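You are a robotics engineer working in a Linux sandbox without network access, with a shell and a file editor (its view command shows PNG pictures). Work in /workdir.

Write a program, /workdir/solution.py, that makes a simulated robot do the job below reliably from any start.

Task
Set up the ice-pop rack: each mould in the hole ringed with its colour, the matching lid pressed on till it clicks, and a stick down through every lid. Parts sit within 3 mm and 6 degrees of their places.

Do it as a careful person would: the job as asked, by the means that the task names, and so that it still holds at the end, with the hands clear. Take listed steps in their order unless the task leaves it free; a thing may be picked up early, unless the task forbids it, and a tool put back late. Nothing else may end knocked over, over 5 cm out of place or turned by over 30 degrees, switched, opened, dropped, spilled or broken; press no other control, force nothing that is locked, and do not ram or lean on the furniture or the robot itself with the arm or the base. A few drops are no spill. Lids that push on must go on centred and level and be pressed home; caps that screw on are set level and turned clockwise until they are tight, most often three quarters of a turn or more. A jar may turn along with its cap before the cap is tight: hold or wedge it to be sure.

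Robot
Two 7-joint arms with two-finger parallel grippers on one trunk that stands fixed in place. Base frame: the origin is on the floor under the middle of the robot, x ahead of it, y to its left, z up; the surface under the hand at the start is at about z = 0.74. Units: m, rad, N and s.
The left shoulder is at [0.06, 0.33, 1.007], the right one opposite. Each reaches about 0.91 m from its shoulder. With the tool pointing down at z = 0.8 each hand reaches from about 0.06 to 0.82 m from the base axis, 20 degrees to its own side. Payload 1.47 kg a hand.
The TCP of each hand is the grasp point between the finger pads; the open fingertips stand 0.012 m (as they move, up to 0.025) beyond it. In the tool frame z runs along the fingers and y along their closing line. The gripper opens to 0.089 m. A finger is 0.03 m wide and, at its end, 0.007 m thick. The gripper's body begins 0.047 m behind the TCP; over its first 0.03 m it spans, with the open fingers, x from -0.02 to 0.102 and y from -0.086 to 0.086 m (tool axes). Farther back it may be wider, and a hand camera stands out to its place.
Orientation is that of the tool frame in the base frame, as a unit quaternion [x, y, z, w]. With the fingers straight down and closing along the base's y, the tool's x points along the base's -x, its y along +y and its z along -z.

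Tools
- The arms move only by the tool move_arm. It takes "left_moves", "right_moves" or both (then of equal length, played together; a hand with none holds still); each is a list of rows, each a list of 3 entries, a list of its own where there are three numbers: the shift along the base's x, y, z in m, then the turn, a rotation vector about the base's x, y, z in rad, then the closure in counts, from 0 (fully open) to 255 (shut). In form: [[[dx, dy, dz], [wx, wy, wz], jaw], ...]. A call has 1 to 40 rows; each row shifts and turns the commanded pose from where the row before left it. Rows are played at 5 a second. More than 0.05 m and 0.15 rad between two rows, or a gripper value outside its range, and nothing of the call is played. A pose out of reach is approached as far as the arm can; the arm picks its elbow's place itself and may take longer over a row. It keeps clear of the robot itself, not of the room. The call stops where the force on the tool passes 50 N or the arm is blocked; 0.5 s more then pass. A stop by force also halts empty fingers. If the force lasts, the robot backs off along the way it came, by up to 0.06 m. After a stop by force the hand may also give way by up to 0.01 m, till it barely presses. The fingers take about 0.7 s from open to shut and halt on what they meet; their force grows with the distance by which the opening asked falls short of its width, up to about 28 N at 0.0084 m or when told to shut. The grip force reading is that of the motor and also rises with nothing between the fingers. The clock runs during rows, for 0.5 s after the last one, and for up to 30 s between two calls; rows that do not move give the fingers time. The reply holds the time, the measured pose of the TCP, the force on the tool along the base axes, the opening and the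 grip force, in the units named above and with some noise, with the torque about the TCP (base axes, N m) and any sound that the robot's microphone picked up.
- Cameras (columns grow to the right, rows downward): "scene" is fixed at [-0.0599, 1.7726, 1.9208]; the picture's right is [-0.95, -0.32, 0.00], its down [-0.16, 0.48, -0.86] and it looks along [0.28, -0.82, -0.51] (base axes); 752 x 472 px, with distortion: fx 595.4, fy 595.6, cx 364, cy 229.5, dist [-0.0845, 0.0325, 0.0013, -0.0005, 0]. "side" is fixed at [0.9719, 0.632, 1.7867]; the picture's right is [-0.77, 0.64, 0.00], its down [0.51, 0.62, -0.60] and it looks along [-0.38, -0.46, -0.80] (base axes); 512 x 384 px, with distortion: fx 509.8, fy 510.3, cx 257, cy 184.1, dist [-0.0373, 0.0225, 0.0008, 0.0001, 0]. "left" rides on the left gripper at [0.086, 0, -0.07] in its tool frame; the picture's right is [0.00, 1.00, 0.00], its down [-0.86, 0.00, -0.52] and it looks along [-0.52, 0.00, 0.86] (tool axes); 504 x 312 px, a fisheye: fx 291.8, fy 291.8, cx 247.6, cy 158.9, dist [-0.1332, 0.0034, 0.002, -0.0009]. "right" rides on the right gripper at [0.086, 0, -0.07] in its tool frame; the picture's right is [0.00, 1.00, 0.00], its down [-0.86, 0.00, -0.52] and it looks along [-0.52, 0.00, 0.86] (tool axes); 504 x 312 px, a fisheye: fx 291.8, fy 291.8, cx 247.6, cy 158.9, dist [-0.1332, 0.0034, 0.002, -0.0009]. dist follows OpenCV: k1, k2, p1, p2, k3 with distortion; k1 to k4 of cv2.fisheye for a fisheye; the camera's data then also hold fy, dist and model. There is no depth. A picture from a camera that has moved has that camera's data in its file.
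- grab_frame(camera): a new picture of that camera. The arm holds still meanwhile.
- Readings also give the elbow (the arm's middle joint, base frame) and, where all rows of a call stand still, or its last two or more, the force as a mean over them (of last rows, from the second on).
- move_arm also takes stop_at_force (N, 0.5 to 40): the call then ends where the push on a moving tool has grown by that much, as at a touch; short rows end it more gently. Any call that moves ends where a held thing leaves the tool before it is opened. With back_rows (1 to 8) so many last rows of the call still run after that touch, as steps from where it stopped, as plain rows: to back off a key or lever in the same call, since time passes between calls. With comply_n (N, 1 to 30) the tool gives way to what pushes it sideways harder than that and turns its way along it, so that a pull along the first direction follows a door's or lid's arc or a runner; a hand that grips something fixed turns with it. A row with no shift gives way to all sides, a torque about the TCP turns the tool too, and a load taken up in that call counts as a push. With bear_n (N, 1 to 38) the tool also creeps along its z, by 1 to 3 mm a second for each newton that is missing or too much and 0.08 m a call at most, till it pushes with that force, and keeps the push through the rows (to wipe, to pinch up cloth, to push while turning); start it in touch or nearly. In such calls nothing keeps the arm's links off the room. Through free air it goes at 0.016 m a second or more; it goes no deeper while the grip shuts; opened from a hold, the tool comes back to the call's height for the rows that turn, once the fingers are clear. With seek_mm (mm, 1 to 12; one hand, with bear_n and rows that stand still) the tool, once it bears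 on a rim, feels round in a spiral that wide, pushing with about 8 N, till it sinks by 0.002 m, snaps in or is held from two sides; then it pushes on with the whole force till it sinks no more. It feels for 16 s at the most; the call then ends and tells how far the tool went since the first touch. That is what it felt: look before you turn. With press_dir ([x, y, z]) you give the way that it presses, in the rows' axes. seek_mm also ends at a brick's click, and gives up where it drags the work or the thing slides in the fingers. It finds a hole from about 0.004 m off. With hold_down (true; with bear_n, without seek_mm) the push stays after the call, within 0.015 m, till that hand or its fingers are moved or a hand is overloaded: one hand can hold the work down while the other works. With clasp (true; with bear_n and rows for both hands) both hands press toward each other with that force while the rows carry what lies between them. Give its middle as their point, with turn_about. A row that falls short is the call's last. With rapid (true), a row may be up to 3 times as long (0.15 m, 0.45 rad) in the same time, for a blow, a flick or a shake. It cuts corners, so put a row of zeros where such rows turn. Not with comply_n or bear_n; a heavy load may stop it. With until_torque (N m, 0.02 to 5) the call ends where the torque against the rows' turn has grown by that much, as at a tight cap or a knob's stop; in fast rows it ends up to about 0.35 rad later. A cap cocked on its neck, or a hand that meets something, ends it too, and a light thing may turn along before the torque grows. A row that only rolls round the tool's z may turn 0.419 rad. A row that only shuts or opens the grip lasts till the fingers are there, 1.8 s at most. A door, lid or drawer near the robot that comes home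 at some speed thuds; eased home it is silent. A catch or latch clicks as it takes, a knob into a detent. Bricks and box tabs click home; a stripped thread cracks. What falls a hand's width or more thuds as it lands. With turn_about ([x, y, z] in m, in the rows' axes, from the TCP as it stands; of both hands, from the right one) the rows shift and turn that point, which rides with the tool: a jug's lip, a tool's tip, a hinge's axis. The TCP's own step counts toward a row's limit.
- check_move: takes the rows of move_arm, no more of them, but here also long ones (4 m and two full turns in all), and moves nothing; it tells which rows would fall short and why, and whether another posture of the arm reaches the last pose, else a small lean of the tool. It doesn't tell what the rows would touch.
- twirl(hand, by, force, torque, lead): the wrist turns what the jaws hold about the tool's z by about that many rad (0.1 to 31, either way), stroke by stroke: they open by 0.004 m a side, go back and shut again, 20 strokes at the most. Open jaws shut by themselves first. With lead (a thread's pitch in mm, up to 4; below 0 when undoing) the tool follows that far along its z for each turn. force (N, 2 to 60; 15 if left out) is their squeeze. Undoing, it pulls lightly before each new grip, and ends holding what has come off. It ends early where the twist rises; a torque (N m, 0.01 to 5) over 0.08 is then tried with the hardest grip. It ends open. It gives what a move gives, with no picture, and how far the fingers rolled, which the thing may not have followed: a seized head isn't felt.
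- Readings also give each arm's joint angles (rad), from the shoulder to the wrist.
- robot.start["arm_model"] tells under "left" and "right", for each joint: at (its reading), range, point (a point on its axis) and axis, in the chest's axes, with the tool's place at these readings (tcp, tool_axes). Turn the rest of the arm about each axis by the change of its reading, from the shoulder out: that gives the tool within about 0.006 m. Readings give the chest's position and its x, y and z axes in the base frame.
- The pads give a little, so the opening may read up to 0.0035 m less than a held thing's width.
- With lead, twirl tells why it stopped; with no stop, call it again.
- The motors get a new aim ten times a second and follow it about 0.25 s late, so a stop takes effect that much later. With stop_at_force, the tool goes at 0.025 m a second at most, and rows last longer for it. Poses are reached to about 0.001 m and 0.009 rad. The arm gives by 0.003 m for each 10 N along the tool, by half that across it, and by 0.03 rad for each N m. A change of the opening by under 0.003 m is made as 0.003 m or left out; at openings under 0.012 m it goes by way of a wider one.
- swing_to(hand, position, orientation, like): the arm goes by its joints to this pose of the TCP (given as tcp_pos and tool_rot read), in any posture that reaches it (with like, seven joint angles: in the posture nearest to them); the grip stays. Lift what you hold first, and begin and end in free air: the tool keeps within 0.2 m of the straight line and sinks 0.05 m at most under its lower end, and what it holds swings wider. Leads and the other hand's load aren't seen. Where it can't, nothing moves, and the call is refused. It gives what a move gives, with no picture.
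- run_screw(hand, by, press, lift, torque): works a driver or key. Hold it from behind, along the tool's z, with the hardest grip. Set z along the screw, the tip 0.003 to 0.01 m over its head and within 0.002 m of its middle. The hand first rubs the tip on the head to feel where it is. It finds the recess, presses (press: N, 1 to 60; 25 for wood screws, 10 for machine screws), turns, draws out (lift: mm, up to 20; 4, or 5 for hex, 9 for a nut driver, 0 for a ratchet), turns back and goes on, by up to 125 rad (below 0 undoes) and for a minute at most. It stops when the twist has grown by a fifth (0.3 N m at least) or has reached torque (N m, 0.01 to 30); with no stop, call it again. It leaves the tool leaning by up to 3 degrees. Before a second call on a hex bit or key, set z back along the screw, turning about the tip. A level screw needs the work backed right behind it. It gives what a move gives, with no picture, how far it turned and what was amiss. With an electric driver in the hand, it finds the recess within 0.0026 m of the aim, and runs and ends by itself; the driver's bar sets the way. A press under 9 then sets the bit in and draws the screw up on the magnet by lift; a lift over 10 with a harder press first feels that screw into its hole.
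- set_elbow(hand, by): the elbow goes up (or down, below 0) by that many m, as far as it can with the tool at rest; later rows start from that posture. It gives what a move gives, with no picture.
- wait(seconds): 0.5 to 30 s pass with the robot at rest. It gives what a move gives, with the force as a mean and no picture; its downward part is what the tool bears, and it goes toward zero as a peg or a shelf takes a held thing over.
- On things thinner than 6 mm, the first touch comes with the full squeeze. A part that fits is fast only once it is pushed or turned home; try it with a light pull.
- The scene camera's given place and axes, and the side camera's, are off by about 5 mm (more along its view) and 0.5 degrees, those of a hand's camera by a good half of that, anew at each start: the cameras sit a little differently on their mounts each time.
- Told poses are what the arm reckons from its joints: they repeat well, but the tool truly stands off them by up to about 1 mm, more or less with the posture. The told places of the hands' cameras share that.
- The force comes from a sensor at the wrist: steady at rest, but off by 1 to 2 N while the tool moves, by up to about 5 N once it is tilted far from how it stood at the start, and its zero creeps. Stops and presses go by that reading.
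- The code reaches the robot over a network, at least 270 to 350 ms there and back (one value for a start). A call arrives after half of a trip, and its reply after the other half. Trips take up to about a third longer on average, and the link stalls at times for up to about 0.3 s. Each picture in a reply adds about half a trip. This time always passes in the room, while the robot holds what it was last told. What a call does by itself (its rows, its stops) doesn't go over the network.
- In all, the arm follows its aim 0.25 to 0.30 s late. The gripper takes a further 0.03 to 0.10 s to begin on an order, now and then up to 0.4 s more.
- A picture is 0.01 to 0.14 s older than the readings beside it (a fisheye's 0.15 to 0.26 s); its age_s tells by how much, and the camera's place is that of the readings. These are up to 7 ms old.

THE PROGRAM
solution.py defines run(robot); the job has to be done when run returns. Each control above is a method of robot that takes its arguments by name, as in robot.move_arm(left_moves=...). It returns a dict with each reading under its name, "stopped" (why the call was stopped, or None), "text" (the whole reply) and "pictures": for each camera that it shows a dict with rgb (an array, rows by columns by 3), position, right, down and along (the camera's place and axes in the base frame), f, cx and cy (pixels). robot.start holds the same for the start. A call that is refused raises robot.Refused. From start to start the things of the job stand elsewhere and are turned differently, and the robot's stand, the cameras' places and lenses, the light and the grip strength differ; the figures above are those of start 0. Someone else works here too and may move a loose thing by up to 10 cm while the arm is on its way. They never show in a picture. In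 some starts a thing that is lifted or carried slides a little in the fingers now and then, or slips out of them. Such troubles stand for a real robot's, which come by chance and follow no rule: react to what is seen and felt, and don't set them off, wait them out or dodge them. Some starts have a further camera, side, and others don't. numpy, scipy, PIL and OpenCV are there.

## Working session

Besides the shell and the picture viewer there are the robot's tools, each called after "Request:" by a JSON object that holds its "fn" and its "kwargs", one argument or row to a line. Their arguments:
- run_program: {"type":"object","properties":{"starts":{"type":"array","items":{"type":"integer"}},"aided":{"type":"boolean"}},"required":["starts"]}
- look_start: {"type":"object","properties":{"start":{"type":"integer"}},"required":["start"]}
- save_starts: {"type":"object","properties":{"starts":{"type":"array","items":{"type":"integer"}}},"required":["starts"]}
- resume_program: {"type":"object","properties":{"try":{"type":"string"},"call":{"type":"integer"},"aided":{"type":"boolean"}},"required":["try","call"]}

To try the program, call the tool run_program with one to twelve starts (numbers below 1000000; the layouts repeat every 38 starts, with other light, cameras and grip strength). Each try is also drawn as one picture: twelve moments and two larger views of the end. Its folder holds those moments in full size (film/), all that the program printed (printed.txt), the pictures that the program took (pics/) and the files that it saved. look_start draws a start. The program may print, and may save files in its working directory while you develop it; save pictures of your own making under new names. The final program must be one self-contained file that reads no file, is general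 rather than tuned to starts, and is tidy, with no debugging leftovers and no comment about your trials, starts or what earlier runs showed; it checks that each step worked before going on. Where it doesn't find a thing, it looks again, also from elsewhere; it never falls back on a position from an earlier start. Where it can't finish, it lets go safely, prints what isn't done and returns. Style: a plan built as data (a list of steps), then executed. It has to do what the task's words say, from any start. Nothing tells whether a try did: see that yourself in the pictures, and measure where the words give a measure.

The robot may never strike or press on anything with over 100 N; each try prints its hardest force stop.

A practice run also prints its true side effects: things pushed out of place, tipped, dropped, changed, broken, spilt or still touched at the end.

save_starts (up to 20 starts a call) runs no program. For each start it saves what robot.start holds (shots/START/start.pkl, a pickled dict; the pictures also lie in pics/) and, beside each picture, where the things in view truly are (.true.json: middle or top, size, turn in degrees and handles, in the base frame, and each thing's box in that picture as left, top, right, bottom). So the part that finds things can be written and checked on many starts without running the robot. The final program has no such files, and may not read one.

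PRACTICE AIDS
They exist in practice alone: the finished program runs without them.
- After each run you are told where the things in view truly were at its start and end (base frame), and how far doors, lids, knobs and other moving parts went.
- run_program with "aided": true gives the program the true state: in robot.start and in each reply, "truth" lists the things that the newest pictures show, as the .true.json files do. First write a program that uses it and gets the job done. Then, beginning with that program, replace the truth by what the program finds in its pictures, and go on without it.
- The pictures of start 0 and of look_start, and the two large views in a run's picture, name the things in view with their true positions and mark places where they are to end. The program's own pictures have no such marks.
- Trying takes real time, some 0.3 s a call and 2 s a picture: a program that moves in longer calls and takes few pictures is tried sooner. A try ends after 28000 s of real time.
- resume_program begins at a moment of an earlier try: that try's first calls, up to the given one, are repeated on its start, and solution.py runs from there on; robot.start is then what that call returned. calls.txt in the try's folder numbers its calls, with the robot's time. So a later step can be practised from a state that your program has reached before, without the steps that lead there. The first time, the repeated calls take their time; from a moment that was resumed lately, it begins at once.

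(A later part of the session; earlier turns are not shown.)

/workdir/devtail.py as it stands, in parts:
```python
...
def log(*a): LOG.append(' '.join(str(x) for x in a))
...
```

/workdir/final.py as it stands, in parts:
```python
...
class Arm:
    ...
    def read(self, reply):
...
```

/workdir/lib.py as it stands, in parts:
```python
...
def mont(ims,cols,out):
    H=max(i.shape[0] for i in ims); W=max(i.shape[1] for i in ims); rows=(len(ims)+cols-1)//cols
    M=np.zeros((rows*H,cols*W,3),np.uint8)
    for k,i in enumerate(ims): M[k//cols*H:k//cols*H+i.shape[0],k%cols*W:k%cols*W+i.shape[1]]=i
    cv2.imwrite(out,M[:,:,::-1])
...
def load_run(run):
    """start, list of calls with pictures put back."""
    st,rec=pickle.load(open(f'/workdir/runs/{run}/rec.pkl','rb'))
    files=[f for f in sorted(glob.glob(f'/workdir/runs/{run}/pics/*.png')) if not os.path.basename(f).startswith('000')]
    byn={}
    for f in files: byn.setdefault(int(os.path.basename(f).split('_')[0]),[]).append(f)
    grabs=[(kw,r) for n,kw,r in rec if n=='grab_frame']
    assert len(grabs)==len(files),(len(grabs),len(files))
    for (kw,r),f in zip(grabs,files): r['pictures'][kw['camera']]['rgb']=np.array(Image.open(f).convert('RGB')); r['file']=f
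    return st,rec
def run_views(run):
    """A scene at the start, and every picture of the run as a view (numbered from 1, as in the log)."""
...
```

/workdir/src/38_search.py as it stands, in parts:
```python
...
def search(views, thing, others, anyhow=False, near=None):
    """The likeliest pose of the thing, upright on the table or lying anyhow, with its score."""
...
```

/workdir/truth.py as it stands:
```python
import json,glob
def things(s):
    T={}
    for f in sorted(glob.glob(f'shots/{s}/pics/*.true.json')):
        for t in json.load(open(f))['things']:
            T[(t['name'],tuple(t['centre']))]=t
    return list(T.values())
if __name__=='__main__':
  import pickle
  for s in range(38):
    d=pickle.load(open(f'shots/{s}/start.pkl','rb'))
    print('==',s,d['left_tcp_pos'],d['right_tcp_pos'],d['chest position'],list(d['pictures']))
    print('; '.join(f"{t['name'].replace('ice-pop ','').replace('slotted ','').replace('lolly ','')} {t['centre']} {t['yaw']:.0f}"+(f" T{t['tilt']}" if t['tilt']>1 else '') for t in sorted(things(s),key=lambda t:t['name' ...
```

```bash
cd /workdir && sed -n '51,86p;257,342p' runs/011_start1/log.txt | cut -c1-200
```

```text
PICK green mould [ 391.6 -426.4  776.4] yaw 99.3 lean 0.4 by right lean -0>-0 w 0.0466 cost 0.6 to green
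  #20 t87.5 move r n19  p[ 391.  -426.7  925.4] F[0.2, -0.1, 0.1] w62.9 q7 30 el1.27   
  #21 t89.1 set_ r n0 {'by': 0.043573592499954066} p[ 391.1 -426.8  925.6] F[0.0, 0.0, 0.0] w62.9 q7 15 el1.29   
  #22 t90.7 move r n3  p[ 391.2 -426.2  893.8] F[0.0, -0.1, 0.0] w62.9 q7 16 el1.30   
  #23 look right pic9
    refine green mould 0.75 (e 0.81) [ 390.6 -425.4  776.4] yaw 99.3 lean 0.3 moved [-1.1  1.  -0. ] | err [-0.4  0.6 -0.6] yaw -70.7 truetilt 0
  #24 t93.0 move r n4  p[ 390.4 -425.3  848.4] F[0.0, -0.1, 0.0] w62.9 q7 14 el1.30   
  #25 look right pic10
    refine green mould 0.71 (e 0.78) [ 390.6 -425.8  776.2] yaw 99.3 lean 0.4 moved [ 0.1 -0.4 -0.1] | err [-0.4  0.2 -0.8] yaw -70.7 truetilt 0
  #26 t95.9 move r n7 {'stop_at_force': 4.0} p[ 390.2 -426.2  818.1] F[-0.1, -0.1, 0.0] w62.9 q7 11 el1.30   
  #27 t97.9 move r n3  p[ 390.2 -426.2  818.3] F[0.0, -0.3, 0.0] w46.8 q7 12 el1.30   
  #28 t99.6 move r n4  p[ 390.5 -426.1  850.8] F[0.0, 0.0, -0.4] w46.8 q7 14 el1.30   
PUT green mould
  #29 t104.3 move r n19  p[433.5  47.9 963.3] F[0.2, -0.3, -0.1] w46.8 q7 3 el1.28   
  #30 t106.0 move r n4  p[434.   47.6 894.2] F[-0.2, 0.0, -0.4] w46.8 q7 3 el1.27   
  #31 look right pic11
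    refine green mould 0.70 (e 0.74) [434.7  47.4 853. ] yaw 162.8 lean 0.0 moved [0.5 0.  0.9] | err [-0.3 -0.6 -0. ] yaw -71.2 truetilt 0
    refine green mould 0.70 (e 0.75) [434.6  47.4 853. ] yaw 162.8 lean 0.1 moved [-0. -0. -0.] | err [-0.4 -0.6 -0. ] yaw -71.2 truetilt 0
    load green mould slid 0.3 [434.3  47.3 852.2] yaw 162.8 lean 0.2 | err [-0.7 -0.7 -0.8] yaw -71.2 truetilt 0
    track grey rack True e 0.94 moved [ 0.3 -0.5  0.2] | err [ 0.4 -1.1  0.2] yaw -0.2 truetilt 0
  #32 t108.2 move r n3  p[434.   48.7 889.1] F[0.0, -0.2, -0.2] w46.8 q7 4 el1.27   
  #33 t109.9 move r n3  p[434.5  47.6 889.4] F[0.0, -0.1, -0.2] w46.8 q7 3 el1.27   
  #34 t111.4 move r n3  p[434.4  47.9 888.1] F[0.1, -0.1, -0.1] w46.8 q7 4 el1.27   
  #35 look right pic12
    refine green mould 0.67 (e 0.72) [434.8  47.6 847. ] yaw 162.3 lean 0.7 moved [0.4 0.2 0.9] | err [-0.2 -0.4  0. ] yaw -70.7 truetilt 1
    refine green mould 0.66 (e 0.72) [434.9  47.7 847.1] yaw 162.3 lean 0.6 moved [0.1 0.1 0.1] | err [-0.1 -0.3  0.1] yaw -70.7 truetilt 1
    load green mould slid 0.2 [434.5  47.4 846.2] yaw 162.3 lean 0.5 | err [-0.5 -0.6 -0.8] yaw -70.7 truetilt 1
    track grey rack True e 0.95 moved [0.3 0.1 0.3] | err [ 0.6 -1.   0.4] yaw -0.3 truetilt 0
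  #36 t113.5 move r n3  p[435.1  48.1 889.4] F[0.1, 0.0, -0.2] w46.8 q7 3 el1.27   
  #37 t115.0 move r n3  p[434.1  48.7 889. ] F[0.1, -0.1, -0.3] w46.8 q7 4 el1.27   
  #38 t118.5 move r n13 {'stop_at_force': 4.0} p[434.   48.9 829.8] F[0.0, -0.1, -0.1] w46.8 q7 3 el1.26   
  #39 t120.2 move r n3  p[434.1  49.  830.1] F[0.0, 0.0, -0.1] w62.9 q7 3 el1.26   
  #40 t122.2 move r n5  p[434.4  48.6 905.3] F[0.0, 0.0, -0.1] w62.9 q7 3 el1.28   
  #41 look right pic13
    track grey rack True e 0.94 moved [-0.1  0.1  0.1] | err [ 0.6 -0.9  0.5] yaw -0.3 truetilt 0
    refine green mould 0.71 (e 0.77) [434.5  49.2 786.1] yaw 162.8 lean 1.5 moved [-0.2  1.3 -1.4] | err [-0.5  0.2 -0.9] yaw -71.2 truetilt 0
PICK green lid [ 499.4 -380.1  749.5] yaw -98.3 lean 0.2 by right lean -0>-0 w 0.0535 cost 0.8 to green
  #142 t314.6 move l n22  p[ 379.7  520.1 1050.5] F[-0.1, 0.1, 0.2] w62.4 q7 9 el1.30   
  #143 t318.6 move r n14  p[ 499.  -379.7  924.7] F[-0.4, 0.4, 0.1] w67.6 q7 -42 el1.30   
  #144 t320.5 move r n5  p[ 499.8 -380.2  838.8] F[-0.1, 0.0, 0.1] w67.6 q7 -47 el1.29   
  #145 look right pic39
    refine green lid 0.72 (e 0.79) [ 499.6 -380.6  749.8] yaw -97.6 lean 0.2 moved [ 0.2 -0.5  0.3] | err [ 0.6 -0.6  0.8] yaw -0.6 truetilt 0
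  #146 t322.9 move r n4  p[ 499.5 -380.7  794.7] F[-0.3, 0.0, 0.3] w67.6 q7 -51 el1.28   
  #147 look right pic40
    refine green lid 0.80 (e 0.89) [ 499.7 -380.5  749.8] yaw -96.9 lean 0.2 moved [0.1 0.  0.1] | err [ 0.7 -0.5  0.8] yaw 0.1 truetilt 0
  #148 t325.8 move r n7 {'stop_at_force': 4.0} p[ 499.6 -380.3  764.7] F[-0.5, 0.5, 0.2] w67.6 q7 -55 el1.27   
  #149 t327.7 move r n3  p[ 499.5 -380.2  765.2] F[-0.4, 0.4, 0.2] w53.6 q7 -55 el1.27   
  #150 t329.4 move r n4  p[ 500.1 -380.7  797.1] F[-0.5, 0.2, -0.2] w53.6 q7 -52 el1.28   
PUT green lid
  #151 t334.2 move r n19  p[433.4  48.6 925.2] F[-0.2, 0.1, 0.2] w53.6 q7 2 el1.28   
  #152 t335.9 move r n4  p[433.7  47.8 863.9] F[-0.3, 0.2, 0.0] w53.6 q7 2 el1.27   
  #153 look right pic41
    refine green lid 0.75 (e 0.81) [434.7  48.2 849.2] yaw -92.7 lean 0.7 moved [1.  0.3 0.1] | err [0.7 0.2 1.2] yaw -0.7 truetilt 0
    refine green lid 0.76 (e 0.82) [434.5  48.1 849.1] yaw -92.6 lean 0.6 moved [-0.1 -0.1 -0.1] | err [0.5 0.1 1.1] yaw -0.6 truetilt 0
    load green lid slid 0.9 [434.5  48.  849. ] yaw -92.5 lean 0.4 | err [0.5 0.  1. ] yaw -0.5 truetilt 0
    track grey rack True e 0.82 moved [ 1.1 -0.7  0.2] | err [ 0.6 -1.1  0.2] yaw -0.2 truetilt 0
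  #154 t338.1 move r n3  p[434.4  47.3 860. ] F[-0.4, 0.1, 0.1] w53.6 q7 2 el1.27   
  #155 t339.5 move r n3  p[434.1  47.2 859. ] F[-0.4, 0.1, 0.1] w53.6 q7 1 el1.27   
  #156 t341.1 move r n3  p[433.9  48.3 860.1] F[-0.4, 0.2, 0.1] w53.6 q7 1 el1.27   
  #157 look right pic42
    refine green lid 0.76 (e 0.82) [434.8  48.6 845.4] yaw -92.4 lean 0.1 moved [0.2 0.2 0.2] | err [0.8 0.6 1.4] yaw -0.4 truetilt 1
    refine green lid 0.76 (e 0.82) [434.8  48.6 845.5] yaw -92.4 lean 0.2 moved [ 0. -0.  0.] | err [0.8 0.6 1.5] yaw -0.4 truetilt 1
    load green lid slid 0.2 [434.6  48.4 845.3] yaw -92.3 lean 0.2 | err [0.6 0.4 1.3] yaw -0.3 truetilt 1
    track grey rack True e 0.85 moved [0.1 0.4 0.1] | err [ 0.6 -0.8  0.2] yaw -0.2 truetilt 0
  #158 t343.2 move r n3  p[433.4  47.  859.9] F[-0.3, 0.1, 0.1] w53.6 q7 1 el1.27   
  #159 t344.7 move r n3  p[433.6  48.2 859.6] F[-0.1, 0.0, 0.1] w53.6 q7 1 el1.27   
  #160 t346.2 move r n3  p[434.7  47.5 851.2] F[-0.4, 0.0, 0.2] w53.6 q7 1 el1.26   
  #161 t347.7 move r n3  p[433.4  47.9 851.3] F[-0.3, 0.3, 0.0] w53.6 q7 1 el1.27   
  #162 t349.2 move r n3  p[434.8  47.3 852.1] F[-0.6, 0.1, 0.2] w53.6 q7 1 el1.26   
  #163 t351.9 move r n8 {'stop_at_force': 3.0} p[434.4  48.4 841.7] F[-0.3, 0.1, 0.8] w53.6 q7 2 el1.26 STOP stopped in row 8 (right hand): the force on the tool changed by as much as was asked; the c
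  #164 t353.5 move r n3  p[434.5  48.5 841.7] F[-0.4, 0.3, 0.3] w67.6 q7 2 el1.26   
  #165 t355.1 move r n3  p[434.4  48.1 862.4] F[-0.2, 0.4, 0.2] w67.6 q7 1 el1.27   
  #166 t356.8 move r n3  p[434.4  48.1 862.3] F[-0.3, 0.2, 0.2] w40.8 q7 1 el1.27   
  #167 t359.0 move r n7 {'stop_at_force': 3.0} p[435.   47.8 852.3] F[-0.4, 0.4, 0.9] w40.8 q7 1 el1.27 STOP stopped in row 6 (right hand): the force on the tool changed by as much as was asked; the c
  #168 t362.1 move r n8 {'bear_n': 20} p[436.3  50.2 850.9] F[-5.3, -3.8, 19.4] w39.3 q7 2 el1.26  HEARD snap 
  #169 t363.3 move r n5  p[434.6  47.7 889.5] F[-0.4, 0.1, -0.2] w41.6 q7 2 el1.27 STOP stopped in row 3 (right hand): the held thing left the tool; the commanded pose is now the measured one  
  #170 t365.1 move r n4  p[436.3  50.3 926. ] F[-0.4, 0.3, 0.1] w41.6 q7 2 el1.28   
  #171 look right pic43
    track grey rack True e 0.88 moved [-0.1  0.1  0.3] | err [ 0.5 -0.7  0.5] yaw -0.2 truetilt 0
    refine green lid 0.78 (e 0.83) [436.4  49.8 827.1] yaw -91.2 lean 1.8 moved [1.8 1.7 2.2] | err [1.4 0.8 2.1] yaw 0.8 truetilt 0
PICK yellow lid [ 477.8 -242.3  749.3] yaw -18.2 lean 0.2 by right lean +0>+0 w 0.0535 cost 0.9 to yellow
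  #172 t371.4 move r n21  p[ 478.2 -242.7  923.8] F[-0.2, 0.3, 0.3] w67.6 q7 77 el1.30   
  #173 t373.3 move r n5  p[ 477.4 -242.2  839.8] F[-0.2, 0.3, 0.3] w67.6 q7 74 el1.30   
  #174 look right pic44
    refine yellow lid 0.74 (e 0.84) [ 477.4 -242.5  749.9] yaw -17.3 lean 0.1 moved [-0.4 -0.1  0.6] | err [-0.6 -0.5  0.9] yaw 0.7 truetilt 0
  #175 t375.7 move r n4  p[ 477.6 -242.2  794.4] F[-0.2, 0.3, 0.3] w67.6 q7 71 el1.29   
  #176 look right pic45
    refine yellow lid 0.75 (e 0.84) [ 477.6 -242.6  750. ] yaw -17.5 lean 0.2 moved [ 0.2 -0.2  0. ] | err [-0.4 -0.6  1. ] yaw 0.5 truetilt 0
  #177 t378.6 move r n6 {'stop_at_force': 4.0} p[ 477.6 -242.6  765.3] F[-0.2, 0.3, 0.2] w67.6 q7 67 el1.28   
  #178 t380.3 move r n3  p[ 477.7 -242.6  765.6] F[-0.3, 0.5, 0.5] w54.1 q7 67 el1.28   
  #179 t382.0 move r n4  p[ 477.6 -243.4  797.5] F[-0.4, 0.3, 0.3] w54.1 q7 70 el1.29   
PUT yellow lid
  #180 t387.7 move r n24  p[431.6 -31.8 924.9] F[-0.5, 0.3, 0.0] w54.1 q7 -4 el1.30   
  #181 t389.4 move r n4  p[431.7 -32.1 864.8] F[-0.4, 0.3, 0.4] w54.1 q7 -5 el1.29   
  #182 look right pic46
    refine yellow lid 0.72 (e 0.79) [432.3 -32.2 849.2] yaw 87.2 lean 0.6 moved [ 0.6 -0.1 -0.8] | err [ 0.3 -0.2  0.2] yaw 0.2 truetilt 0
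    refine yellow lid 0.73 (e 0.80) [432.3 -32.3 849.2] yaw 87.1 lean 0.5 moved [-0. -0. -0.] | err [ 0.3 -0.3  0.2] yaw 0.1 truetilt 0
    load yellow lid slid 1.4 [432.6 -31.8 849.7] yaw 87.2 lean 0.4 | err [0.6 0.2 0.7] yaw 0.2 truetilt 0
    track grey rack True e 0.87 moved [-0.2 -0.2 -0.3] | err [ 0.3 -0.9  0.2] yaw -0.3 truetilt 0
  #183 t391.7 move r n3  p[430.4 -31.6 860.4] F[0.1, 0.3, 0.5] w54.1 q7 -6 el1.29   
  #184 t393.2 move r n3  p[430.5 -32.7 859.3] F[-0.3, 0.3, 0.2] w54.1 q7 -6 el1.29   
  #185 t394.9 move r n3  p[430.3 -31.3 860.5] F[-0.3, 0.2, 0.1] w54.1 q7 -5 el1.29   
  #186 look right pic47
    refine yellow lid 0.75 (e 0.81) [430.9 -31.4 845. ] yaw 87.3 lean 0.2 moved [-0.2 -0.3 -0.3] | err [0.9 0.6 1. ] yaw -0.7 truetilt 0
    refine yellow lid 0.74 (e 0.80) [430.7 -31.5 844.9] yaw 87.4 lean 0.2 moved [-0.2 -0.1 -0.2] | err [0.7 0.5 0.9] yaw -0.6 truetilt 0
    load yellow lid slid 0.4 [431.  -31.2 845.2] yaw 87.3 lean 0.1 | err [1.  0.8 1.2] yaw -0.7 truetilt 0
    track grey rack True e 0.87 moved [0.1 0.3 0.3] | err [ 0.4 -0.6  0.5] yaw -0.3 truetilt 0
  #187 t397.1 move r n3  p[430.7 -32.4 860.3] F[-0.3, 0.3, 0.3] w54.1 q7 -6 el1.29   
  #188 t398.6 move r n3  p[430.8 -32.2 851.7] F[-0.4, 0.4, 0.5] w54.1 q7 -6 el1.29   
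  #189 t400.2 move r n3  p[430.6 -31.5 852.9] F[-0.2, 0.2, 0.2] w54.1 q7 -6 el1.29   
  #190 t401.7 move r n3  p[430.8 -32.3 851.7] F[-0.4, 0.2, 0.3] w54.1 q7 -5 el1.29   
  #191 t404.0 move r n7 {'stop_at_force': 3.0} p[430.9 -32.  842. ] F[-0.5, 0.2, 0.8] w54.1 q7 -7 el1.28 STOP stopped in row 7 (right hand): the force on the tool changed by as much as was asked; the 
  #192 t405.8 move r n3  p[431.  -31.9 842. ] F[-0.5, 0.5, 0.4] w68.1 q7 -7 el1.28   
  #193 t407.2 move r n3  p[430.7 -31.9 863.5] F[-0.5, 0.4, 0.5] w67.6 q7 -6 el1.29   
  #194 t408.9 move r n3  p[430.7 -31.9 863.4] F[-0.5, 0.3, 0.0] w40.8 q7 -6 el1.29   
  #195 t410.9 move r n7 {'stop_at_force': 3.0} p[431.6 -31.5 852.4] F[-0.6, 0.3, 0.7] w40.8 q7 -7 el1.29 STOP stopped in row 6 (right hand): the force on the tool changed by as much as was asked; the 
  #196 t414.0 move r n8 {'bear_n': 20} p[434.1 -30.5 850.1] F[-2.5, -2.5, 17.3] w43.2 q7 -7 el1.29  HEARD snap 
  #197 t415.2 move r n5  p[430.8 -32.  879.8] F[-0.5, 0.2, 0.0] w41.1 q7 -6 el1.29 STOP stopped in row 2 (right hand): the held thing left the tool; the commanded pose is now the measured one  
  #198 t416.9 move r n4  p[434.  -31.1 925.2] F[-0.2, 0.4, 0.2] w41.1 q7 -6 el1.30   
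  #199 look right pic48
    track grey rack True e 0.91 moved [-0.  -0.1 -0.4] | err [ 0.3 -0.7  0.1] yaw -0.2 truetilt 0
    refine yellow lid 0.81 (e 0.86) [432.9 -30.1 827.1] yaw 88.0 lean 0.1 moved [1.6 1.9 2.5] | err [0.9 0.9 2.1] yaw -1.0 truetilt 0
```

```bash
cd /workdir && grep -E "load (green|red|white|yellow|purple|orange)" runs/011_start1/log.txt | awk '{printf "%s ", $5}'; echo; sed -n '813,926p;1211,1240p' runs/011_start1/log.txt | grep -v -E "^  #.* n[0-9]+  p.*el1\.[0-9]+ *$|search|refine (green|red|white|yellow|purple|orange)" | cut -c1-190
python - <<'EOF'
from lib import *
sc,first,views=run_views('011_start1')
ims=[cv2.resize(views[i].rgb[100:312,150:350],None,fx=2,fy=2,interpolation=cv2.INTER_CUBIC) for i in (70,71,72,73,74,75)]
mont(ims,3,'v/a.png')
EOF
```

```text
0.3 0.2 0.6 0.1 0.5 0.1 1.3 0.2 0.6 0.3 1.4 0.3 0.9 0.2 1.4 0.4 0.5 0.1 0.7 0.3 0.7 0.2 1.0 0.2 
PICK wood stick [ 624.6 -301.5  740.4] yaw -170.9 lean 89.9 by left lean -45>+45 w 0.01 skim cost 10.9 to green
  #516 look left pic137
    refine wood stick 0.79 (e 0.83) [ 623.7 -300.9  741.1] yaw -170.8 lean 89.9 moved [-1.   0.5  0.7] | err [-1.3  0.1  0.1] yaw 0.2 truetilt 90
  #518 look left pic138
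    refine wood stick 0.77 (e 0.82) [ 624.  -301.   741.3] yaw -170.8 lean 89.8 moved [ 0.3 -0.1  0.1] | err [-1.  -0.   0.3] yaw 0.2 truetilt 90
  #519 t1283.4 move l n6 {'stop_at_force': 3.0} p[ 615.2 -246.9  773.7] F[0.2, -0.4, 0.7] w20.3 q7 -90 el1.07   
  #520 t1285.8 move l n9 {'stop_at_force': 2.0} p[ 615.3 -246.8  768.4] F[0.1, -0.3, 1.0] w20.3 q7 -90 el1.07 STOP stopped in row 8 (left hand): the force on the tool changed by as much as w
PUT wood stick
  #524 t1297.1 set_ l n0 {'by': 0.03695013340652497} p[461.3  47.3 997.2] F[0.4, -0.3, 0.7] w9.9 q7 23 el1.19   
  #526 look left pic139
    refine wood stick 0.56 (e 0.71) [435.3  48.2 916.9] yaw -90.5 lean 1.4 moved [ 1.2 -0.2  0.1] | err [ 0.3  0.2 -0.1] yaw 0.5 truetilt 0
    refine wood stick 0.56 (e 0.71) [435.6  48.2 916.9] yaw -90.5 lean 1.6 moved [ 0.2 -0.  -0. ] | err [ 0.6  0.2 -0.1] yaw 0.5 truetilt 0
    load wood stick slid 3.3 [435.6  48.2 916.9] yaw -90.5 lean 1.6 | err [ 0.6  0.2 -0.1] yaw 0.5 truetilt 0
    track grey rack False e 0.58 moved [0. 0. 0.] | err [-0.1 -0.8 -0.4] yaw -0.2 truetilt 0
!! SETBACK the rack is not where it was
PRINT green stick: the rack is not where it was; looking again
SETDOWN wood stick
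  #529 look left pic140
    refine wood stick 0.61 (e 0.78) [ 623.7 -301.   797.7] yaw -170.9 lean 89.7 moved [-0.   0.1  0.7] | err [-1.3 -0.   1.7] yaw 0.1 truetilt 92
    refine wood stick 0.61 (e 0.78) [ 623.8 -301.1  797.8] yaw -170.9 lean 89.6 moved [ 0. -0.  0.] | err [-1.2 -0.1  1.8] yaw 0.1 truetilt 92
    load wood stick slid 0.4 [ 623.8 -301.1  797.3] yaw -170.9 lean 90.0 | err [-1.2 -0.1  1.3] yaw 0.1 truetilt 92
  #530 t1310.7 move l n12 {'stop_at_force': 3.0} p[ 615.5 -246.4  770.3] F[0.1, -0.6, 0.8] w9.9 q7 -94 el1.07   
  #531 t1312.5 move l n5 {'stop_at_force': 2.5} p[ 615.9 -246.4  768.3] F[0.1, -0.2, 1.1] w9.9 q7 -93 el1.07 STOP stopped in row 4 (left hand): the force on the tool changed by as much as wa
SURVEY
  #537 look left pic141
  #539 t1331.5 set_ l n0 {'by': 0.039575663599354265} p[ 559.2  150.5 1049.3] F[-0.1, -0.1, 0.8] w88.4 q7 -43 el1.28   
  #540 look left pic142
  #542 look left pic143
  #544 t1343.3 set_ l n0 {'by': 0.0371642835671142} p[ 539.2  168.5 1049.8] F[0.2, -0.3, 0.4] w88.4 q7 127 el1.29   
  #545 look left pic144
  #547 t1349.3 set_ l n0 {'by': 0.07921422311633462} p[ 380.7  521.4 1050. ] F[-0.2, -0.2, 0.5] w88.4 q7 105 el1.29   
  #549 look right pic145
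  #551 look right pic146
  #553 look right pic147
  #555 look right pic148
    track grey rack True e 0.85 moved [0.2 0.1 0.3] | err [ 0.  -0.7 -0.1] yaw -0.2 truetilt 0
    track wood stand True e 0.87 moved [-0.2  0.   0.2] 
    track wood stand True e 0.76 moved [0.1 0.6 0.3] 
    refine wood stick 0.69 (e 0.84) [ 624.8 -300.8  741.3] yaw -170.9 lean 89.8 moved [0.8 0.2 0. ] | err [-0.2  0.2  0.3] yaw 0.1 truetilt 90
HUNT wood stick
  #557 look right pic149
  #559 look right pic150
SURVEYED missing [] seated 12 cpu 216
PICK wood stick [ 624.8 -300.8  741.3] yaw -170.9 lean 89.8 by left lean -45>+45 w 0.01 skim cost 10.9 to yellow
  #562 t1408.5 set_ l n0 {'by': 0.061362006642204696} p[ 615.  -246.6  924.2] F[0.1, -0.4, 0.8] w20.0 q7 -56 el1.14   
  #564 look left pic151
    refine wood stick 0.79 (e 0.83) [ 624.  -300.8  741.9] yaw -170.9 lean 89.9 moved [-0.8  0.   0.6] | err [-1.   0.2  0.9] yaw 0.1 truetilt 90
  #566 look left pic152
    refine wood stick 0.78 (e 0.83) [ 623.7 -300.9  742. ] yaw -170.9 lean 89.9 moved [-0.3 -0.1  0.1] | err [-1.3  0.1  1. ] yaw 0.1 truetilt 90
  #567 t1415.4 move l n6 {'stop_at_force': 3.0} p[ 614.8 -246.4  773.9] F[0.2, -0.4, 0.9] w20.0 q7 -66 el1.07   
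  #568 t1418.2 move l n9 {'stop_at_force': 2.0} p[ 615.1 -246.4  768.2] F[0.2, -0.5, 1.4] w20.3 q7 -66 el1.07 STOP stopped in row 9 (left hand): the force on the tool changed by as much as w
PUT wood stick
  #573 look left pic153
    refine wood stick 0.67 (e 0.78) [429.9 -32.2 917.3] yaw 88.1 lean 0.2 moved [-0.7  0.  -0. ] | err [-0.1  0.8 -0.7] yaw 0.1 truetilt 0
    refine wood stick 0.70 (e 0.81) [429.9 -32.1 917.4] yaw 88.2 lean 0.4 moved [-0.   0.1  0. ] | err [-0.1  0.9 -0.6] yaw 0.2 truetilt 0
    load wood stick slid 0.7 [430.1 -32.2 917.3] yaw 88.5 lean 0.1 | err [ 0.1  0.8 -0.7] yaw 0.5 truetilt 0
    track grey rack True e 0.74 moved [ 0.3  0.4 -0.2] | err [ 0.4 -0.3 -0.3] yaw -0.1 truetilt 0
  #575 look left pic154
    refine wood stick 0.69 (e 0.78) [431.4 -31.9 913.1] yaw 89.0 lean 0.4 moved [0.  0.1 0.1] | err [0.4 0.1 0.1] yaw 0.0 truetilt 0
    refine wood stick 0.69 (e 0.78) [431.6 -31.9 913.2] yaw 89.0 lean 0.6 moved [ 0.2 -0.   0. ] | err [0.6 0.1 0.2] yaw -0.0 truetilt 0
    load wood stick slid 0.1 [431.4 -32.  913.1] yaw 88.9 lean 0.1 | err [0.4 0.  0.1] yaw -0.1 truetilt 0
    track grey rack True e 0.77 moved [-0.2  0.1  0.5] | err [ 0.2 -0.2  0.3] yaw -0.3 truetilt 0
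  #579 t1442.1 move l n23 {'stop_at_force': 2.5} p[404.3 -30.5 878.4] F[-0.2, -0.3, 0.3] w9.9 q7 -61 el1.29   
  #582 look left pic155
    track grey rack True e 0.82 moved [-0.1 -0.2 -0.3] | err [ 0.1 -0.5 -0. ] yaw -0.3 truetilt 0
    refine wood stick 0.55 (e 0.67) [431.9 -30.9 810.3] yaw 87.5 lean 0.9 moved [0.8 0.7 0.4] | err [-0.1  0.1  0.3] yaw -0.5 truetilt 1
PICK wood stick [625.9 231.  740.7] yaw 0.7 lean 89.6 by left lean -45>+45 w 0.01 skim cost 35.5 to green
  #755 look left pic213
    refine wood stick 0.79 (e 0.83) [626.  230.8 740.8] yaw 0.7 lean 89.6 moved [ 0.1 -0.2  0.1] | err [-0.  -0.2 -0.2] yaw -0.3 truetilt 90
  #757 look left pic214
    refine wood stick 0.79 (e 0.83) [625.8 230.7 740.7] yaw 0.6 lean 89.6 moved [-0.2 -0.1 -0.1] | err [-0.2 -0.3 -0.3] yaw -0.4 truetilt 90
  #758 t1878.3 move l n7 {'stop_at_force': 3.0} p[625.1 285.8 773. ] F[0.1, -0.2, 0.8] w19.5 q7 -125 el1.18   
  #759 t1880.5 move l n10 {'stop_at_force': 2.0} p[625.1 285.8 768.5] F[0.1, -0.3, 1.0] w19.5 q7 -125 el1.18 STOP stopped in row 7 (left hand): the force on the tool changed by as much as wa
PUT wood stick
  #763 t1892.5 set_ l n0 {'by': 0.09671881379710999} p[407.5  49.3 997.2] F[-0.2, -0.1, 0.4] w9.9 q7 -99 el1.29   
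  #765 look left pic215
    refine wood stick 0.68 (e 0.76) [433.4  48.1 916.8] yaw -91.3 lean 179.1 moved [-0.5 -0.  -0.1] | err [-0.6  0.1 -0.2] yaw -0.3 truetilt 179
    refine wood stick 0.68 (e 0.76) [433.4  48.1 916.8] yaw -91.3 lean 179.1 moved [-0.  0. -0.] | err [-0.6  0.1 -0.2] yaw -0.3 truetilt 179
    load wood stick slid 0.3 [433.9  48.  916.9] yaw -91.2 lean 179.5 | err [-0.1  0.  -0.1] yaw -0.2 truetilt 179
    track grey rack True e 0.78 moved [0.1 1.  0.3] | err [0.2 0.2 0.1] yaw -0.3 truetilt 0
  #769 t1904.4 move l n22 {'stop_at_force': 2.5} p[406.8  49.  879.1] F[-0.1, -0.3, 0.5] w9.9 q7 -61 el1.30   
  #772 look left pic216
    track grey rack True e 0.79 moved [ 0.6 -0.6 -0.3] | err [ 0.7 -0.4 -0.2] yaw -0.3 truetilt 0
    refine wood stick 0.46 (e 0.66) [435.3  48.2 810.3] yaw 81.3 lean 0.5 moved [ 0.3 -0.1  0.9] | err [0.3 0.2 0.3] yaw -8.7 truetilt 179
```

View /workdir/v/a.png

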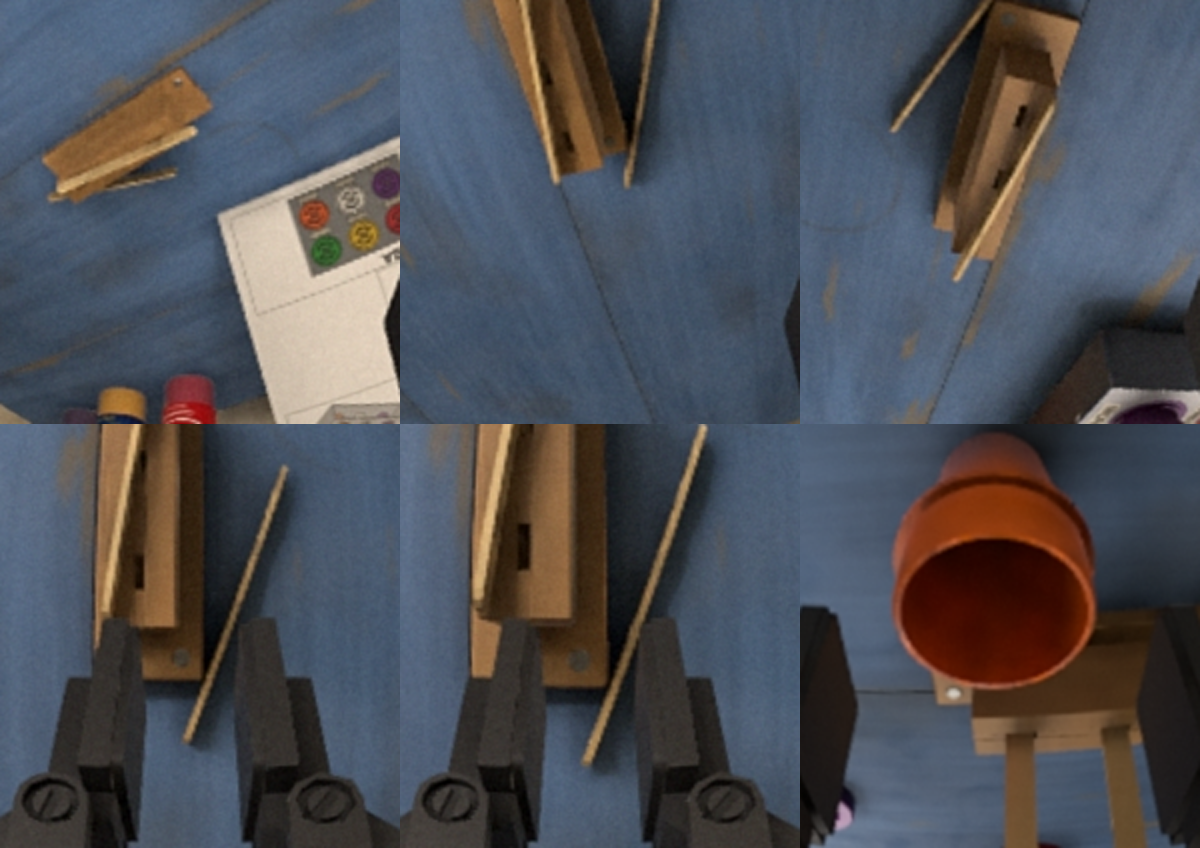

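```bash
cd /workdir && sed -i "s|files=\[f for f in sorted(glob.glob(f'/workdir/runs/{run}/pics/\*.png')) if|files=[f for f in sorted(glob.glob(f'/workdir/runs/{run}/pics/*.png'),key=lambda f:int(os.path.basename(f).split('_')[0])) if|" lib.py && python - <<'EOF'
from lib import *
sc,first,views=run_views('011_start1')
ims=[cv2.resize(views[i].rgb[60:312,150:350],None,fx=2,fy=2,interpolation=cv2.INTER_CUBIC) for i in (70,71,72,73,153,155)]
mont(ims,3,'v/a.png')
EOF
```

```text
(no output)
```

View /workdir/v/a.png

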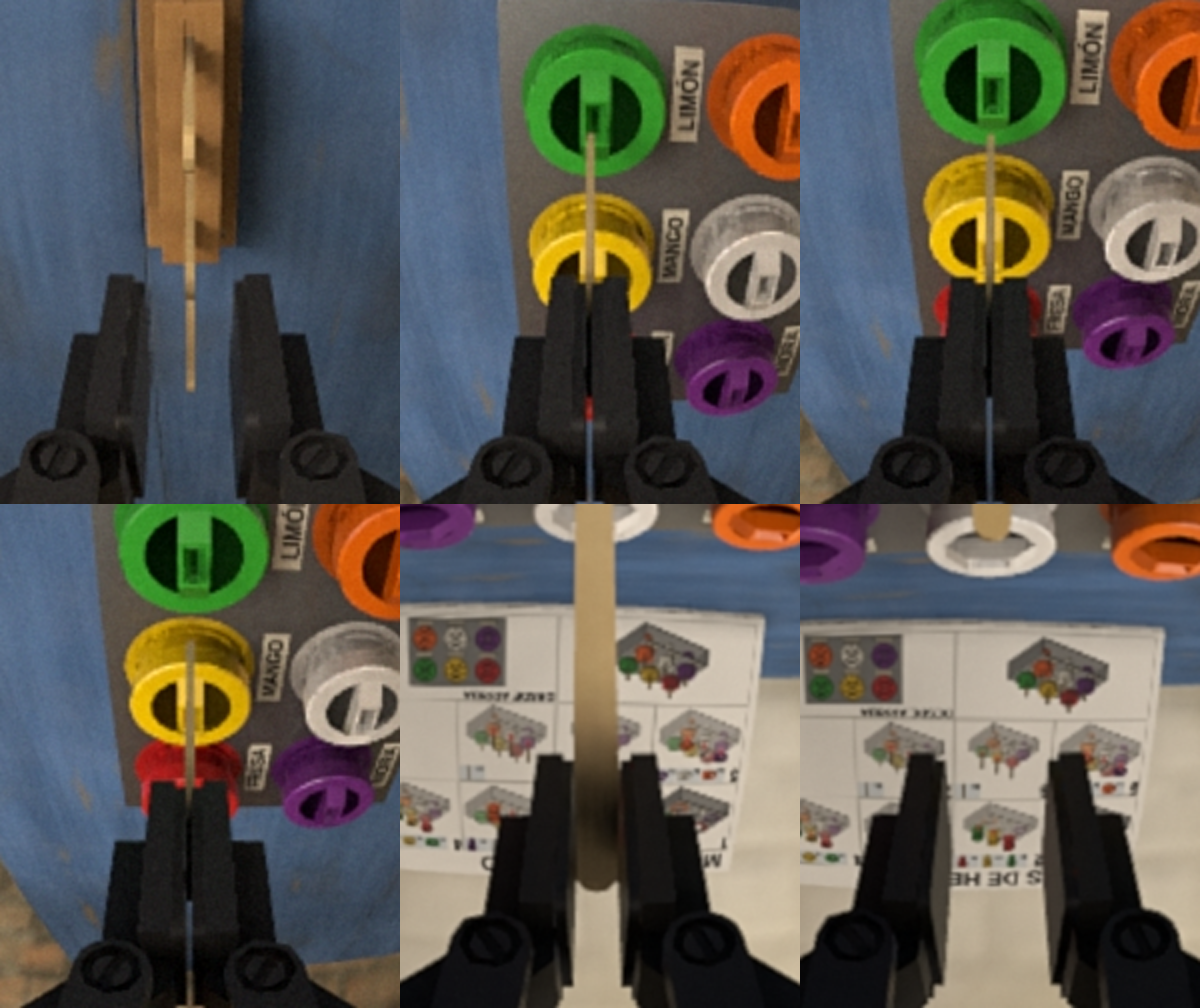

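```bash
cd /workdir && sed -n '927,937p' runs/011_start1/log.txt | cut -c1-170; grep -n -E "^(PICK|!!)" runs/011_start1/log.txt | sed -n '36,200p' | cut -c1-150 | awk 'NR<=16 || NR%9==0'; grep -n "56 N" runs/011_start1/log.txt | head -1 | cut -c1-100
```

```text
PICK wood stick [ 671.1 -291.8  789. ] yaw -98.0 lean 90.2 by right lean +27>-63 w 0.002 cost 113.0 to orange
  #583 t1453.5 move l n26  p[ 380.9  519.7 1050. ] F[0.3, -0.1, 0.4] w20.0 q7 -66 el1.29   
  #584 t1458.2 move r n16  p[ 678.6 -232.3  924.1] F[0.2, 1.1, 1.2] w17.7 q7 -59 el1.18   
  #585 t1459.9 move r n4  p[ 678.9 -232.5  874.1] F[0.5, 1.0, 1.1] w17.7 q7 -57 el1.17   
  #586 look right pic156
    refine wood stick 0.76 (e 0.83) [ 670.2 -294.2  789.3] yaw -127.1 lean 90.2 moved [-0.9 -2.3  0.2] | err [ 0.2 -3.2 -0.7] yaw -29.1 truetilt 90
  #587 t1462.2 move r n4  p[ 678.6 -235.1  829. ] F[0.3, 1.4, 1.2] w17.7 q7 -55 el1.16   
  #588 look right pic157
    refine wood stick 0.70 (e 0.77) [ 670.6 -294.2  789.3] yaw -125.1 lean 90.2 moved [ 0.4 -0.   0. ] | err [ 0.6 -3.2 -0.7] yaw -27.1 truetilt 90
  #589 t1465.0 move r n7 {'stop_at_force': 4.0} p[ 678.8 -234.5  806.1] F[0.5, 1.6, 1.5] w17.7 q7 -54 el1.15 STOP stopped in row 6 (right hand): the force on the tool cha
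!! SETBACK the fingers met something on their way to the wood stick
1611:PICK wood stick [663.4 287.8 762. ] yaw -93.1 lean 74.1 by left lean +20>-54 w 0.002 cost 300.7 to purple
1616:!! SETBACK the wood stick is not where it was
1660:PICK wood stick [ 687.8 -324.   748.3] yaw 0.1 lean 93.2 by right lean -42>+45 w 0.01 skim cost 186.2 to red
1671:!! SETBACK the fingers did not close on the wood stick
1715:PICK wood stick [661.6 294.3 758. ] yaw -96.4 lean 96.6 by left lean -29>+54 w 0.002 cost 318.3 to orange
1723:!! SETBACK the left arm does not get there
1768:PICK wood stick [ 716.5 -346.1  742. ] yaw -35.1 lean 90.1 by right lean -9>-9 w 0.01 skim cost 5.9 to table @90
1792:PICK wood stick [350. 330. 741.] yaw -170.0 lean 90.0 by right lean -45>+45 w 0.01 skim cost 8.9 to red
1814:!! SETBACK the rack is not where it was
1872:PICK wood stick [348.4 330.  742.1] yaw 10.2 lean 89.5 by left lean +36>-54 w 0.01 skim cost 8.9 to purple
1904:PICK wood stick [680.7 220.1 772.5] yaw 7.5 lean 63.9 by left lean +19>-45 w 0.01 skim cost 10.2 to white
1915:!! SETBACK the fingers did not close on the wood stick
1953:PICK wood stick [680.7 220.7 772.7] yaw 6.3 lean 64.1 by left lean -19>+45 w 0.01 skim cost 11.4 to red
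1965:!! SETBACK the fingers did not close on the wood stick
2003:PICK wood stick [679.8 220.4 772.6] yaw 6.7 lean 64.2 by left lean +19>-45 w 0.01 skim cost 14.0 to white
2015:!! SETBACK the fingers did not close on the wood stick
2065:!! SETBACK the fingers did not close on the wood stick
2434:PICK wood stick [677.6 340.5 749.3] yaw -5.6 lean 88.0 by left lean -47>+45 w 0.01 skim cost 12.7 to red
2642:!! SETBACK the fingers met something on their way to the wood stick
2876:PICK wood stick [680.  221.  771.8] yaw 7.5 lean 65.0 by left lean +20>-45 w 0.01 skim cost 16.6 to white
3158:!! SETBACK the fingers did not close on the wood stick
3451:!! SETBACK the fingers met something on their way to the wood stick
3690:PICK wood stick [676.1 221.6 771.6] yaw -1.0 lean 65.9 by left lean -6>+18 w 0.01 skim cost 8.4 to table @90
3502:  #2094 t5623.7 move l n3  p[671.5 211.9 813.4] F[-3.6, -0.7, 6.0] w20.0 q7 116 el1.18 STOP sto
```

```bash
cd /workdir && sed -n '1904,1915p;2434,2446p' runs/011_start1/log.txt | cut -c1-175; python - <<'EOF'
from lib import *
import re
L=open('runs/011_start1/log.txt').read().split('\n')
ids=[int(m.group(1)) for l in L[1903:1915]+L[2433:2446] for m in [re.search(r'pic(\d+)',l)] if m]
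sc,first,views=run_views('011_start1')
mont([views[i].rgb for i in ids[:4]],2,'v/a.png')
EOF
```

```text
PICK wood stick [680.7 220.1 772.5] yaw 7.5 lean 63.9 by left lean +19>-45 w 0.01 skim cost 10.2 to white
  #1186 t3159.0 move l n22  p[676.5 258.  924. ] F[-0.2, -0.7, 0.8] w19.5 q7 91 el1.24   
  #1187 t3160.6 move l n3  p[675.2 256.4 896.4] F[-0.2, -0.7, 0.9] w19.5 q7 91 el1.23   
  #1188 look left pic354
    refine wood stick 0.31 (e 0.48) [680.1 219.8 772.3] yaw 4.7 lean 64.0 moved [-0.6 -0.4 -0.2] | err [  7.1 -53.2 -34.7] yaw -85.3 truetilt 1
  #1189 t3162.8 move l n4  p[676.8 256.8 850.9] F[-0.4, -0.5, 0.9] w19.5 q7 86 el1.22   
  #1190 look left pic355
    refine wood stick 0.48 (e 0.58) [679.3 220.7 772.9] yaw 3.6 lean 64.1 moved [-0.9  0.9  0.6] | err [  6.3 -52.3 -34.1] yaw -86.4 truetilt 1
  #1191 t3165.6 move l n6 {'stop_at_force': 3.0} p[677.5 258.7 827.2] F[-0.3, -0.5, 1.0] w19.5 q7 84 el1.21   
  #1192 t3168.5 move l n10 {'stop_at_force': 2.0} p[676.7 258.6 819.6] F[-0.5, -0.5, 0.7] w19.5 q7 84 el1.21   
  #1193 t3170.4 move l n3  p[673.3 257.7 819.2] F[-8.7, -0.1, 4.5] w2.1 q7 85 el1.21   
!! SETBACK the fingers did not close on the wood stick
PICK wood stick [677.6 340.5 749.3] yaw -5.6 lean 88.0 by left lean -47>+45 w 0.01 skim cost 12.7 to red
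  #1487 t3922.5 move r n15  p[ 379.1 -520.  1050.2] F[0.5, 1.3, 2.0] w88.4 q7 104 el1.29   
  #1488 t3926.8 move l n14  p[683.1 396.1 925.4] F[0.5, -0.9, 1.1] w19.5 q7 -125 el1.13   
  #1489 t3928.5 move l n4  p[682.9 396.3 849.6] F[0.8, -0.7, 1.4] w19.5 q7 -132 el1.11   
  #1490 look left pic457
    refine wood stick 0.79 (e 0.83) [678.4 345.3 749.6] yaw -6.4 lean 88.0 moved [0.8 4.8 0.2] | err [-0.6 -0.7  2.6] yaw -0.4 truetilt 84
  #1491 t3930.9 move l n4  p[684.5 400.4 805.5] F[0.9, -0.7, 1.3] w19.5 q7 -134 el1.09   
  #1492 look left pic458
    refine wood stick 0.79 (e 0.83) [678.5 345.2 749.6] yaw -6.4 lean 88.0 moved [ 0.1 -0.1  0.1] | err [-0.5 -0.8  2.6] yaw -0.4 truetilt 84
  #1493 t3933.8 move l n7 {'stop_at_force': 3.0} p[684.5 401.9 780. ] F[1.0, -0.6, 1.3] w19.5 q7 -135 el1.07   
  #1494 t3936.6 move l n9 {'stop_at_force': 2.0} p[684.9 401.1 772.2] F[0.6, -0.7, 1.2] w19.5 q7 -135 el1.07   
  #1495 t3938.3 move l n3  p[684.9 401.1 772.4] F[0.6, -0.7, 1.3] w0.0 q7 -135 el1.07   
!! SETBACK the fingers did not close on the wood stick
```

View /workdir/v/a.png

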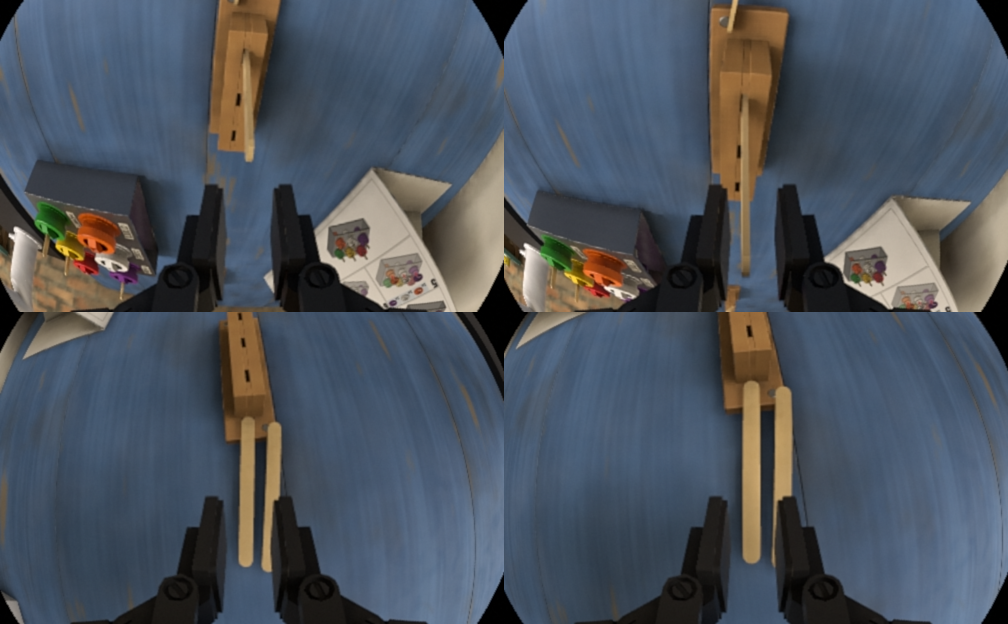

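```bash
cd /workdir && grep -n -E "^(SURVEYED|PUT|!!)" runs/011_start1/log.txt | sed -n '36,66p' | cut -c1-100; sed -n '1792,1830p' runs/011_start1/log.txt | grep -v -E "el1\.[0-9]+ *$" | cut -c1-175
```

```text
1252:PUT wood stick
1298:!! SETBACK the wood stick does not go into its place
1404:SURVEYED missing ['wood stick'] seated 14 cpu 341
1416:PUT wood stick
1457:!! SETBACK the wood stick does not go into its place
1562:SURVEYED missing [] seated 14 cpu 431
1563:!! SETBACK no hand can bring the wood stick to its place
1610:SURVEYED missing [] seated 14 cpu 453
1616:!! SETBACK the wood stick is not where it was
1659:SURVEYED missing [] seated 14 cpu 465
1671:!! SETBACK the fingers did not close on the wood stick
1714:SURVEYED missing [] seated 14 cpu 477
1723:!! SETBACK the left arm does not get there
1767:SURVEYED missing [] seated 14 cpu 490
1806:PUT wood stick
1814:!! SETBACK the rack is not where it was
1871:SURVEYED missing [] seated 14 cpu 503
1884:PUT wood stick
1915:!! SETBACK the fingers did not close on the wood stick
1952:SURVEYED missing [] seated 15 cpu 508
1965:!! SETBACK the fingers did not close on the wood stick
2002:SURVEYED missing [] seated 15 cpu 512
2015:!! SETBACK the fingers did not close on the wood stick
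2052:SURVEYED missing [] seated 15 cpu 516
2065:!! SETBACK the fingers did not close on the wood stick
2102:SURVEYED missing [] seated 15 cpu 520
2114:PUT wood stick
2157:!! SETBACK the wood stick does not go into its place
2214:SURVEYED missing [] seated 15 cpu 534
2248:SURVEYED missing [] seated 15 cpu 537
2283:SURVEYED missing [] seated 15 cpu 539
PICK wood stick [350. 330. 741.] yaw -170.0 lean 90.0 by right lean -45>+45 w 0.01 skim cost 8.9 to red
  #1121 look right pic336
    refine wood stick 0.75 (e 0.83) [349.3 330.6 741.7] yaw -170.0 lean 90.0 moved [-0.7  0.6  0.7] | err [ 0.3 -0.4  0.7] yaw 0.0 truetilt 90
  #1123 look right pic337
    refine wood stick 0.72 (e 0.83) [349.3 330.2 741.8] yaw -169.8 lean 90.0 moved [-0.  -0.3  0.1] | err [ 0.3 -0.8  0.8] yaw 0.2 truetilt 90
  #1125 t3005.2 move r n9 {'stop_at_force': 2.0} p[359.  276.2 768.3] F[0.4, 1.1, 1.6] w19.5 q7 -106 el1.16 STOP stopped in row 8 (right hand): the force on the tool changed b
PUT wood stick
  #1130 look right pic338
    refine wood stick 0.57 (e 0.78) [ 428.4 -112.   916.9] yaw 91.2 lean 178.6 moved [ 0.4 -0.2 -0.2] | err [ 0.4  0.  -0.1] yaw 0.2 truetilt 180
    refine wood stick 0.56 (e 0.76) [ 428.4 -112.   916.9] yaw 91.3 lean 178.6 moved [-0.  0. -0.] | err [ 0.4  0.  -0.1] yaw 0.3 truetilt 180
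    load wood stick slid 0.4 [ 427.7 -112.   917.1] yaw 91.2 lean 179.7 | err [-0.3  0.   0.1] yaw 0.2 truetilt 180
    track grey rack False e 0.45 moved [0. 0. 0.] | err [ 0.2 -0.8 -0.3] yaw -0.2 truetilt 0
!! SETBACK the rack is not where it was
PRINT orange stick: the rack is not where it was; looking again
SETDOWN wood stick
  #1133 look right pic339
    refine wood stick 0.71 (e 0.78) [348.9 330.4 775.1] yaw -169.6 lean 89.9 moved [0.1 0.1 0.3] | err [-0.1 -0.6  0.1] yaw 0.4 truetilt 90
    refine wood stick 0.67 (e 0.78) [348.9 330.5 775.1] yaw -169.5 lean 90.0 moved [0.  0.1 0. ] | err [-0.1 -0.5  0.1] yaw 0.5 truetilt 90
    load wood stick slid 0.2 [348.9 330.4 775. ] yaw -169.6 lean 89.8 | err [-0.1 -0.6 -0. ] yaw 0.4 truetilt 90
  #1137 t3032.3 move r n5 {'stop_at_force': 2.5} p[358.7 275.6 768.6] F[0.7, 1.2, 2.0] w9.9 q7 -105 el1.17 STOP stopped in row 5 (right hand): the force on the tool changed by
SURVEY
```

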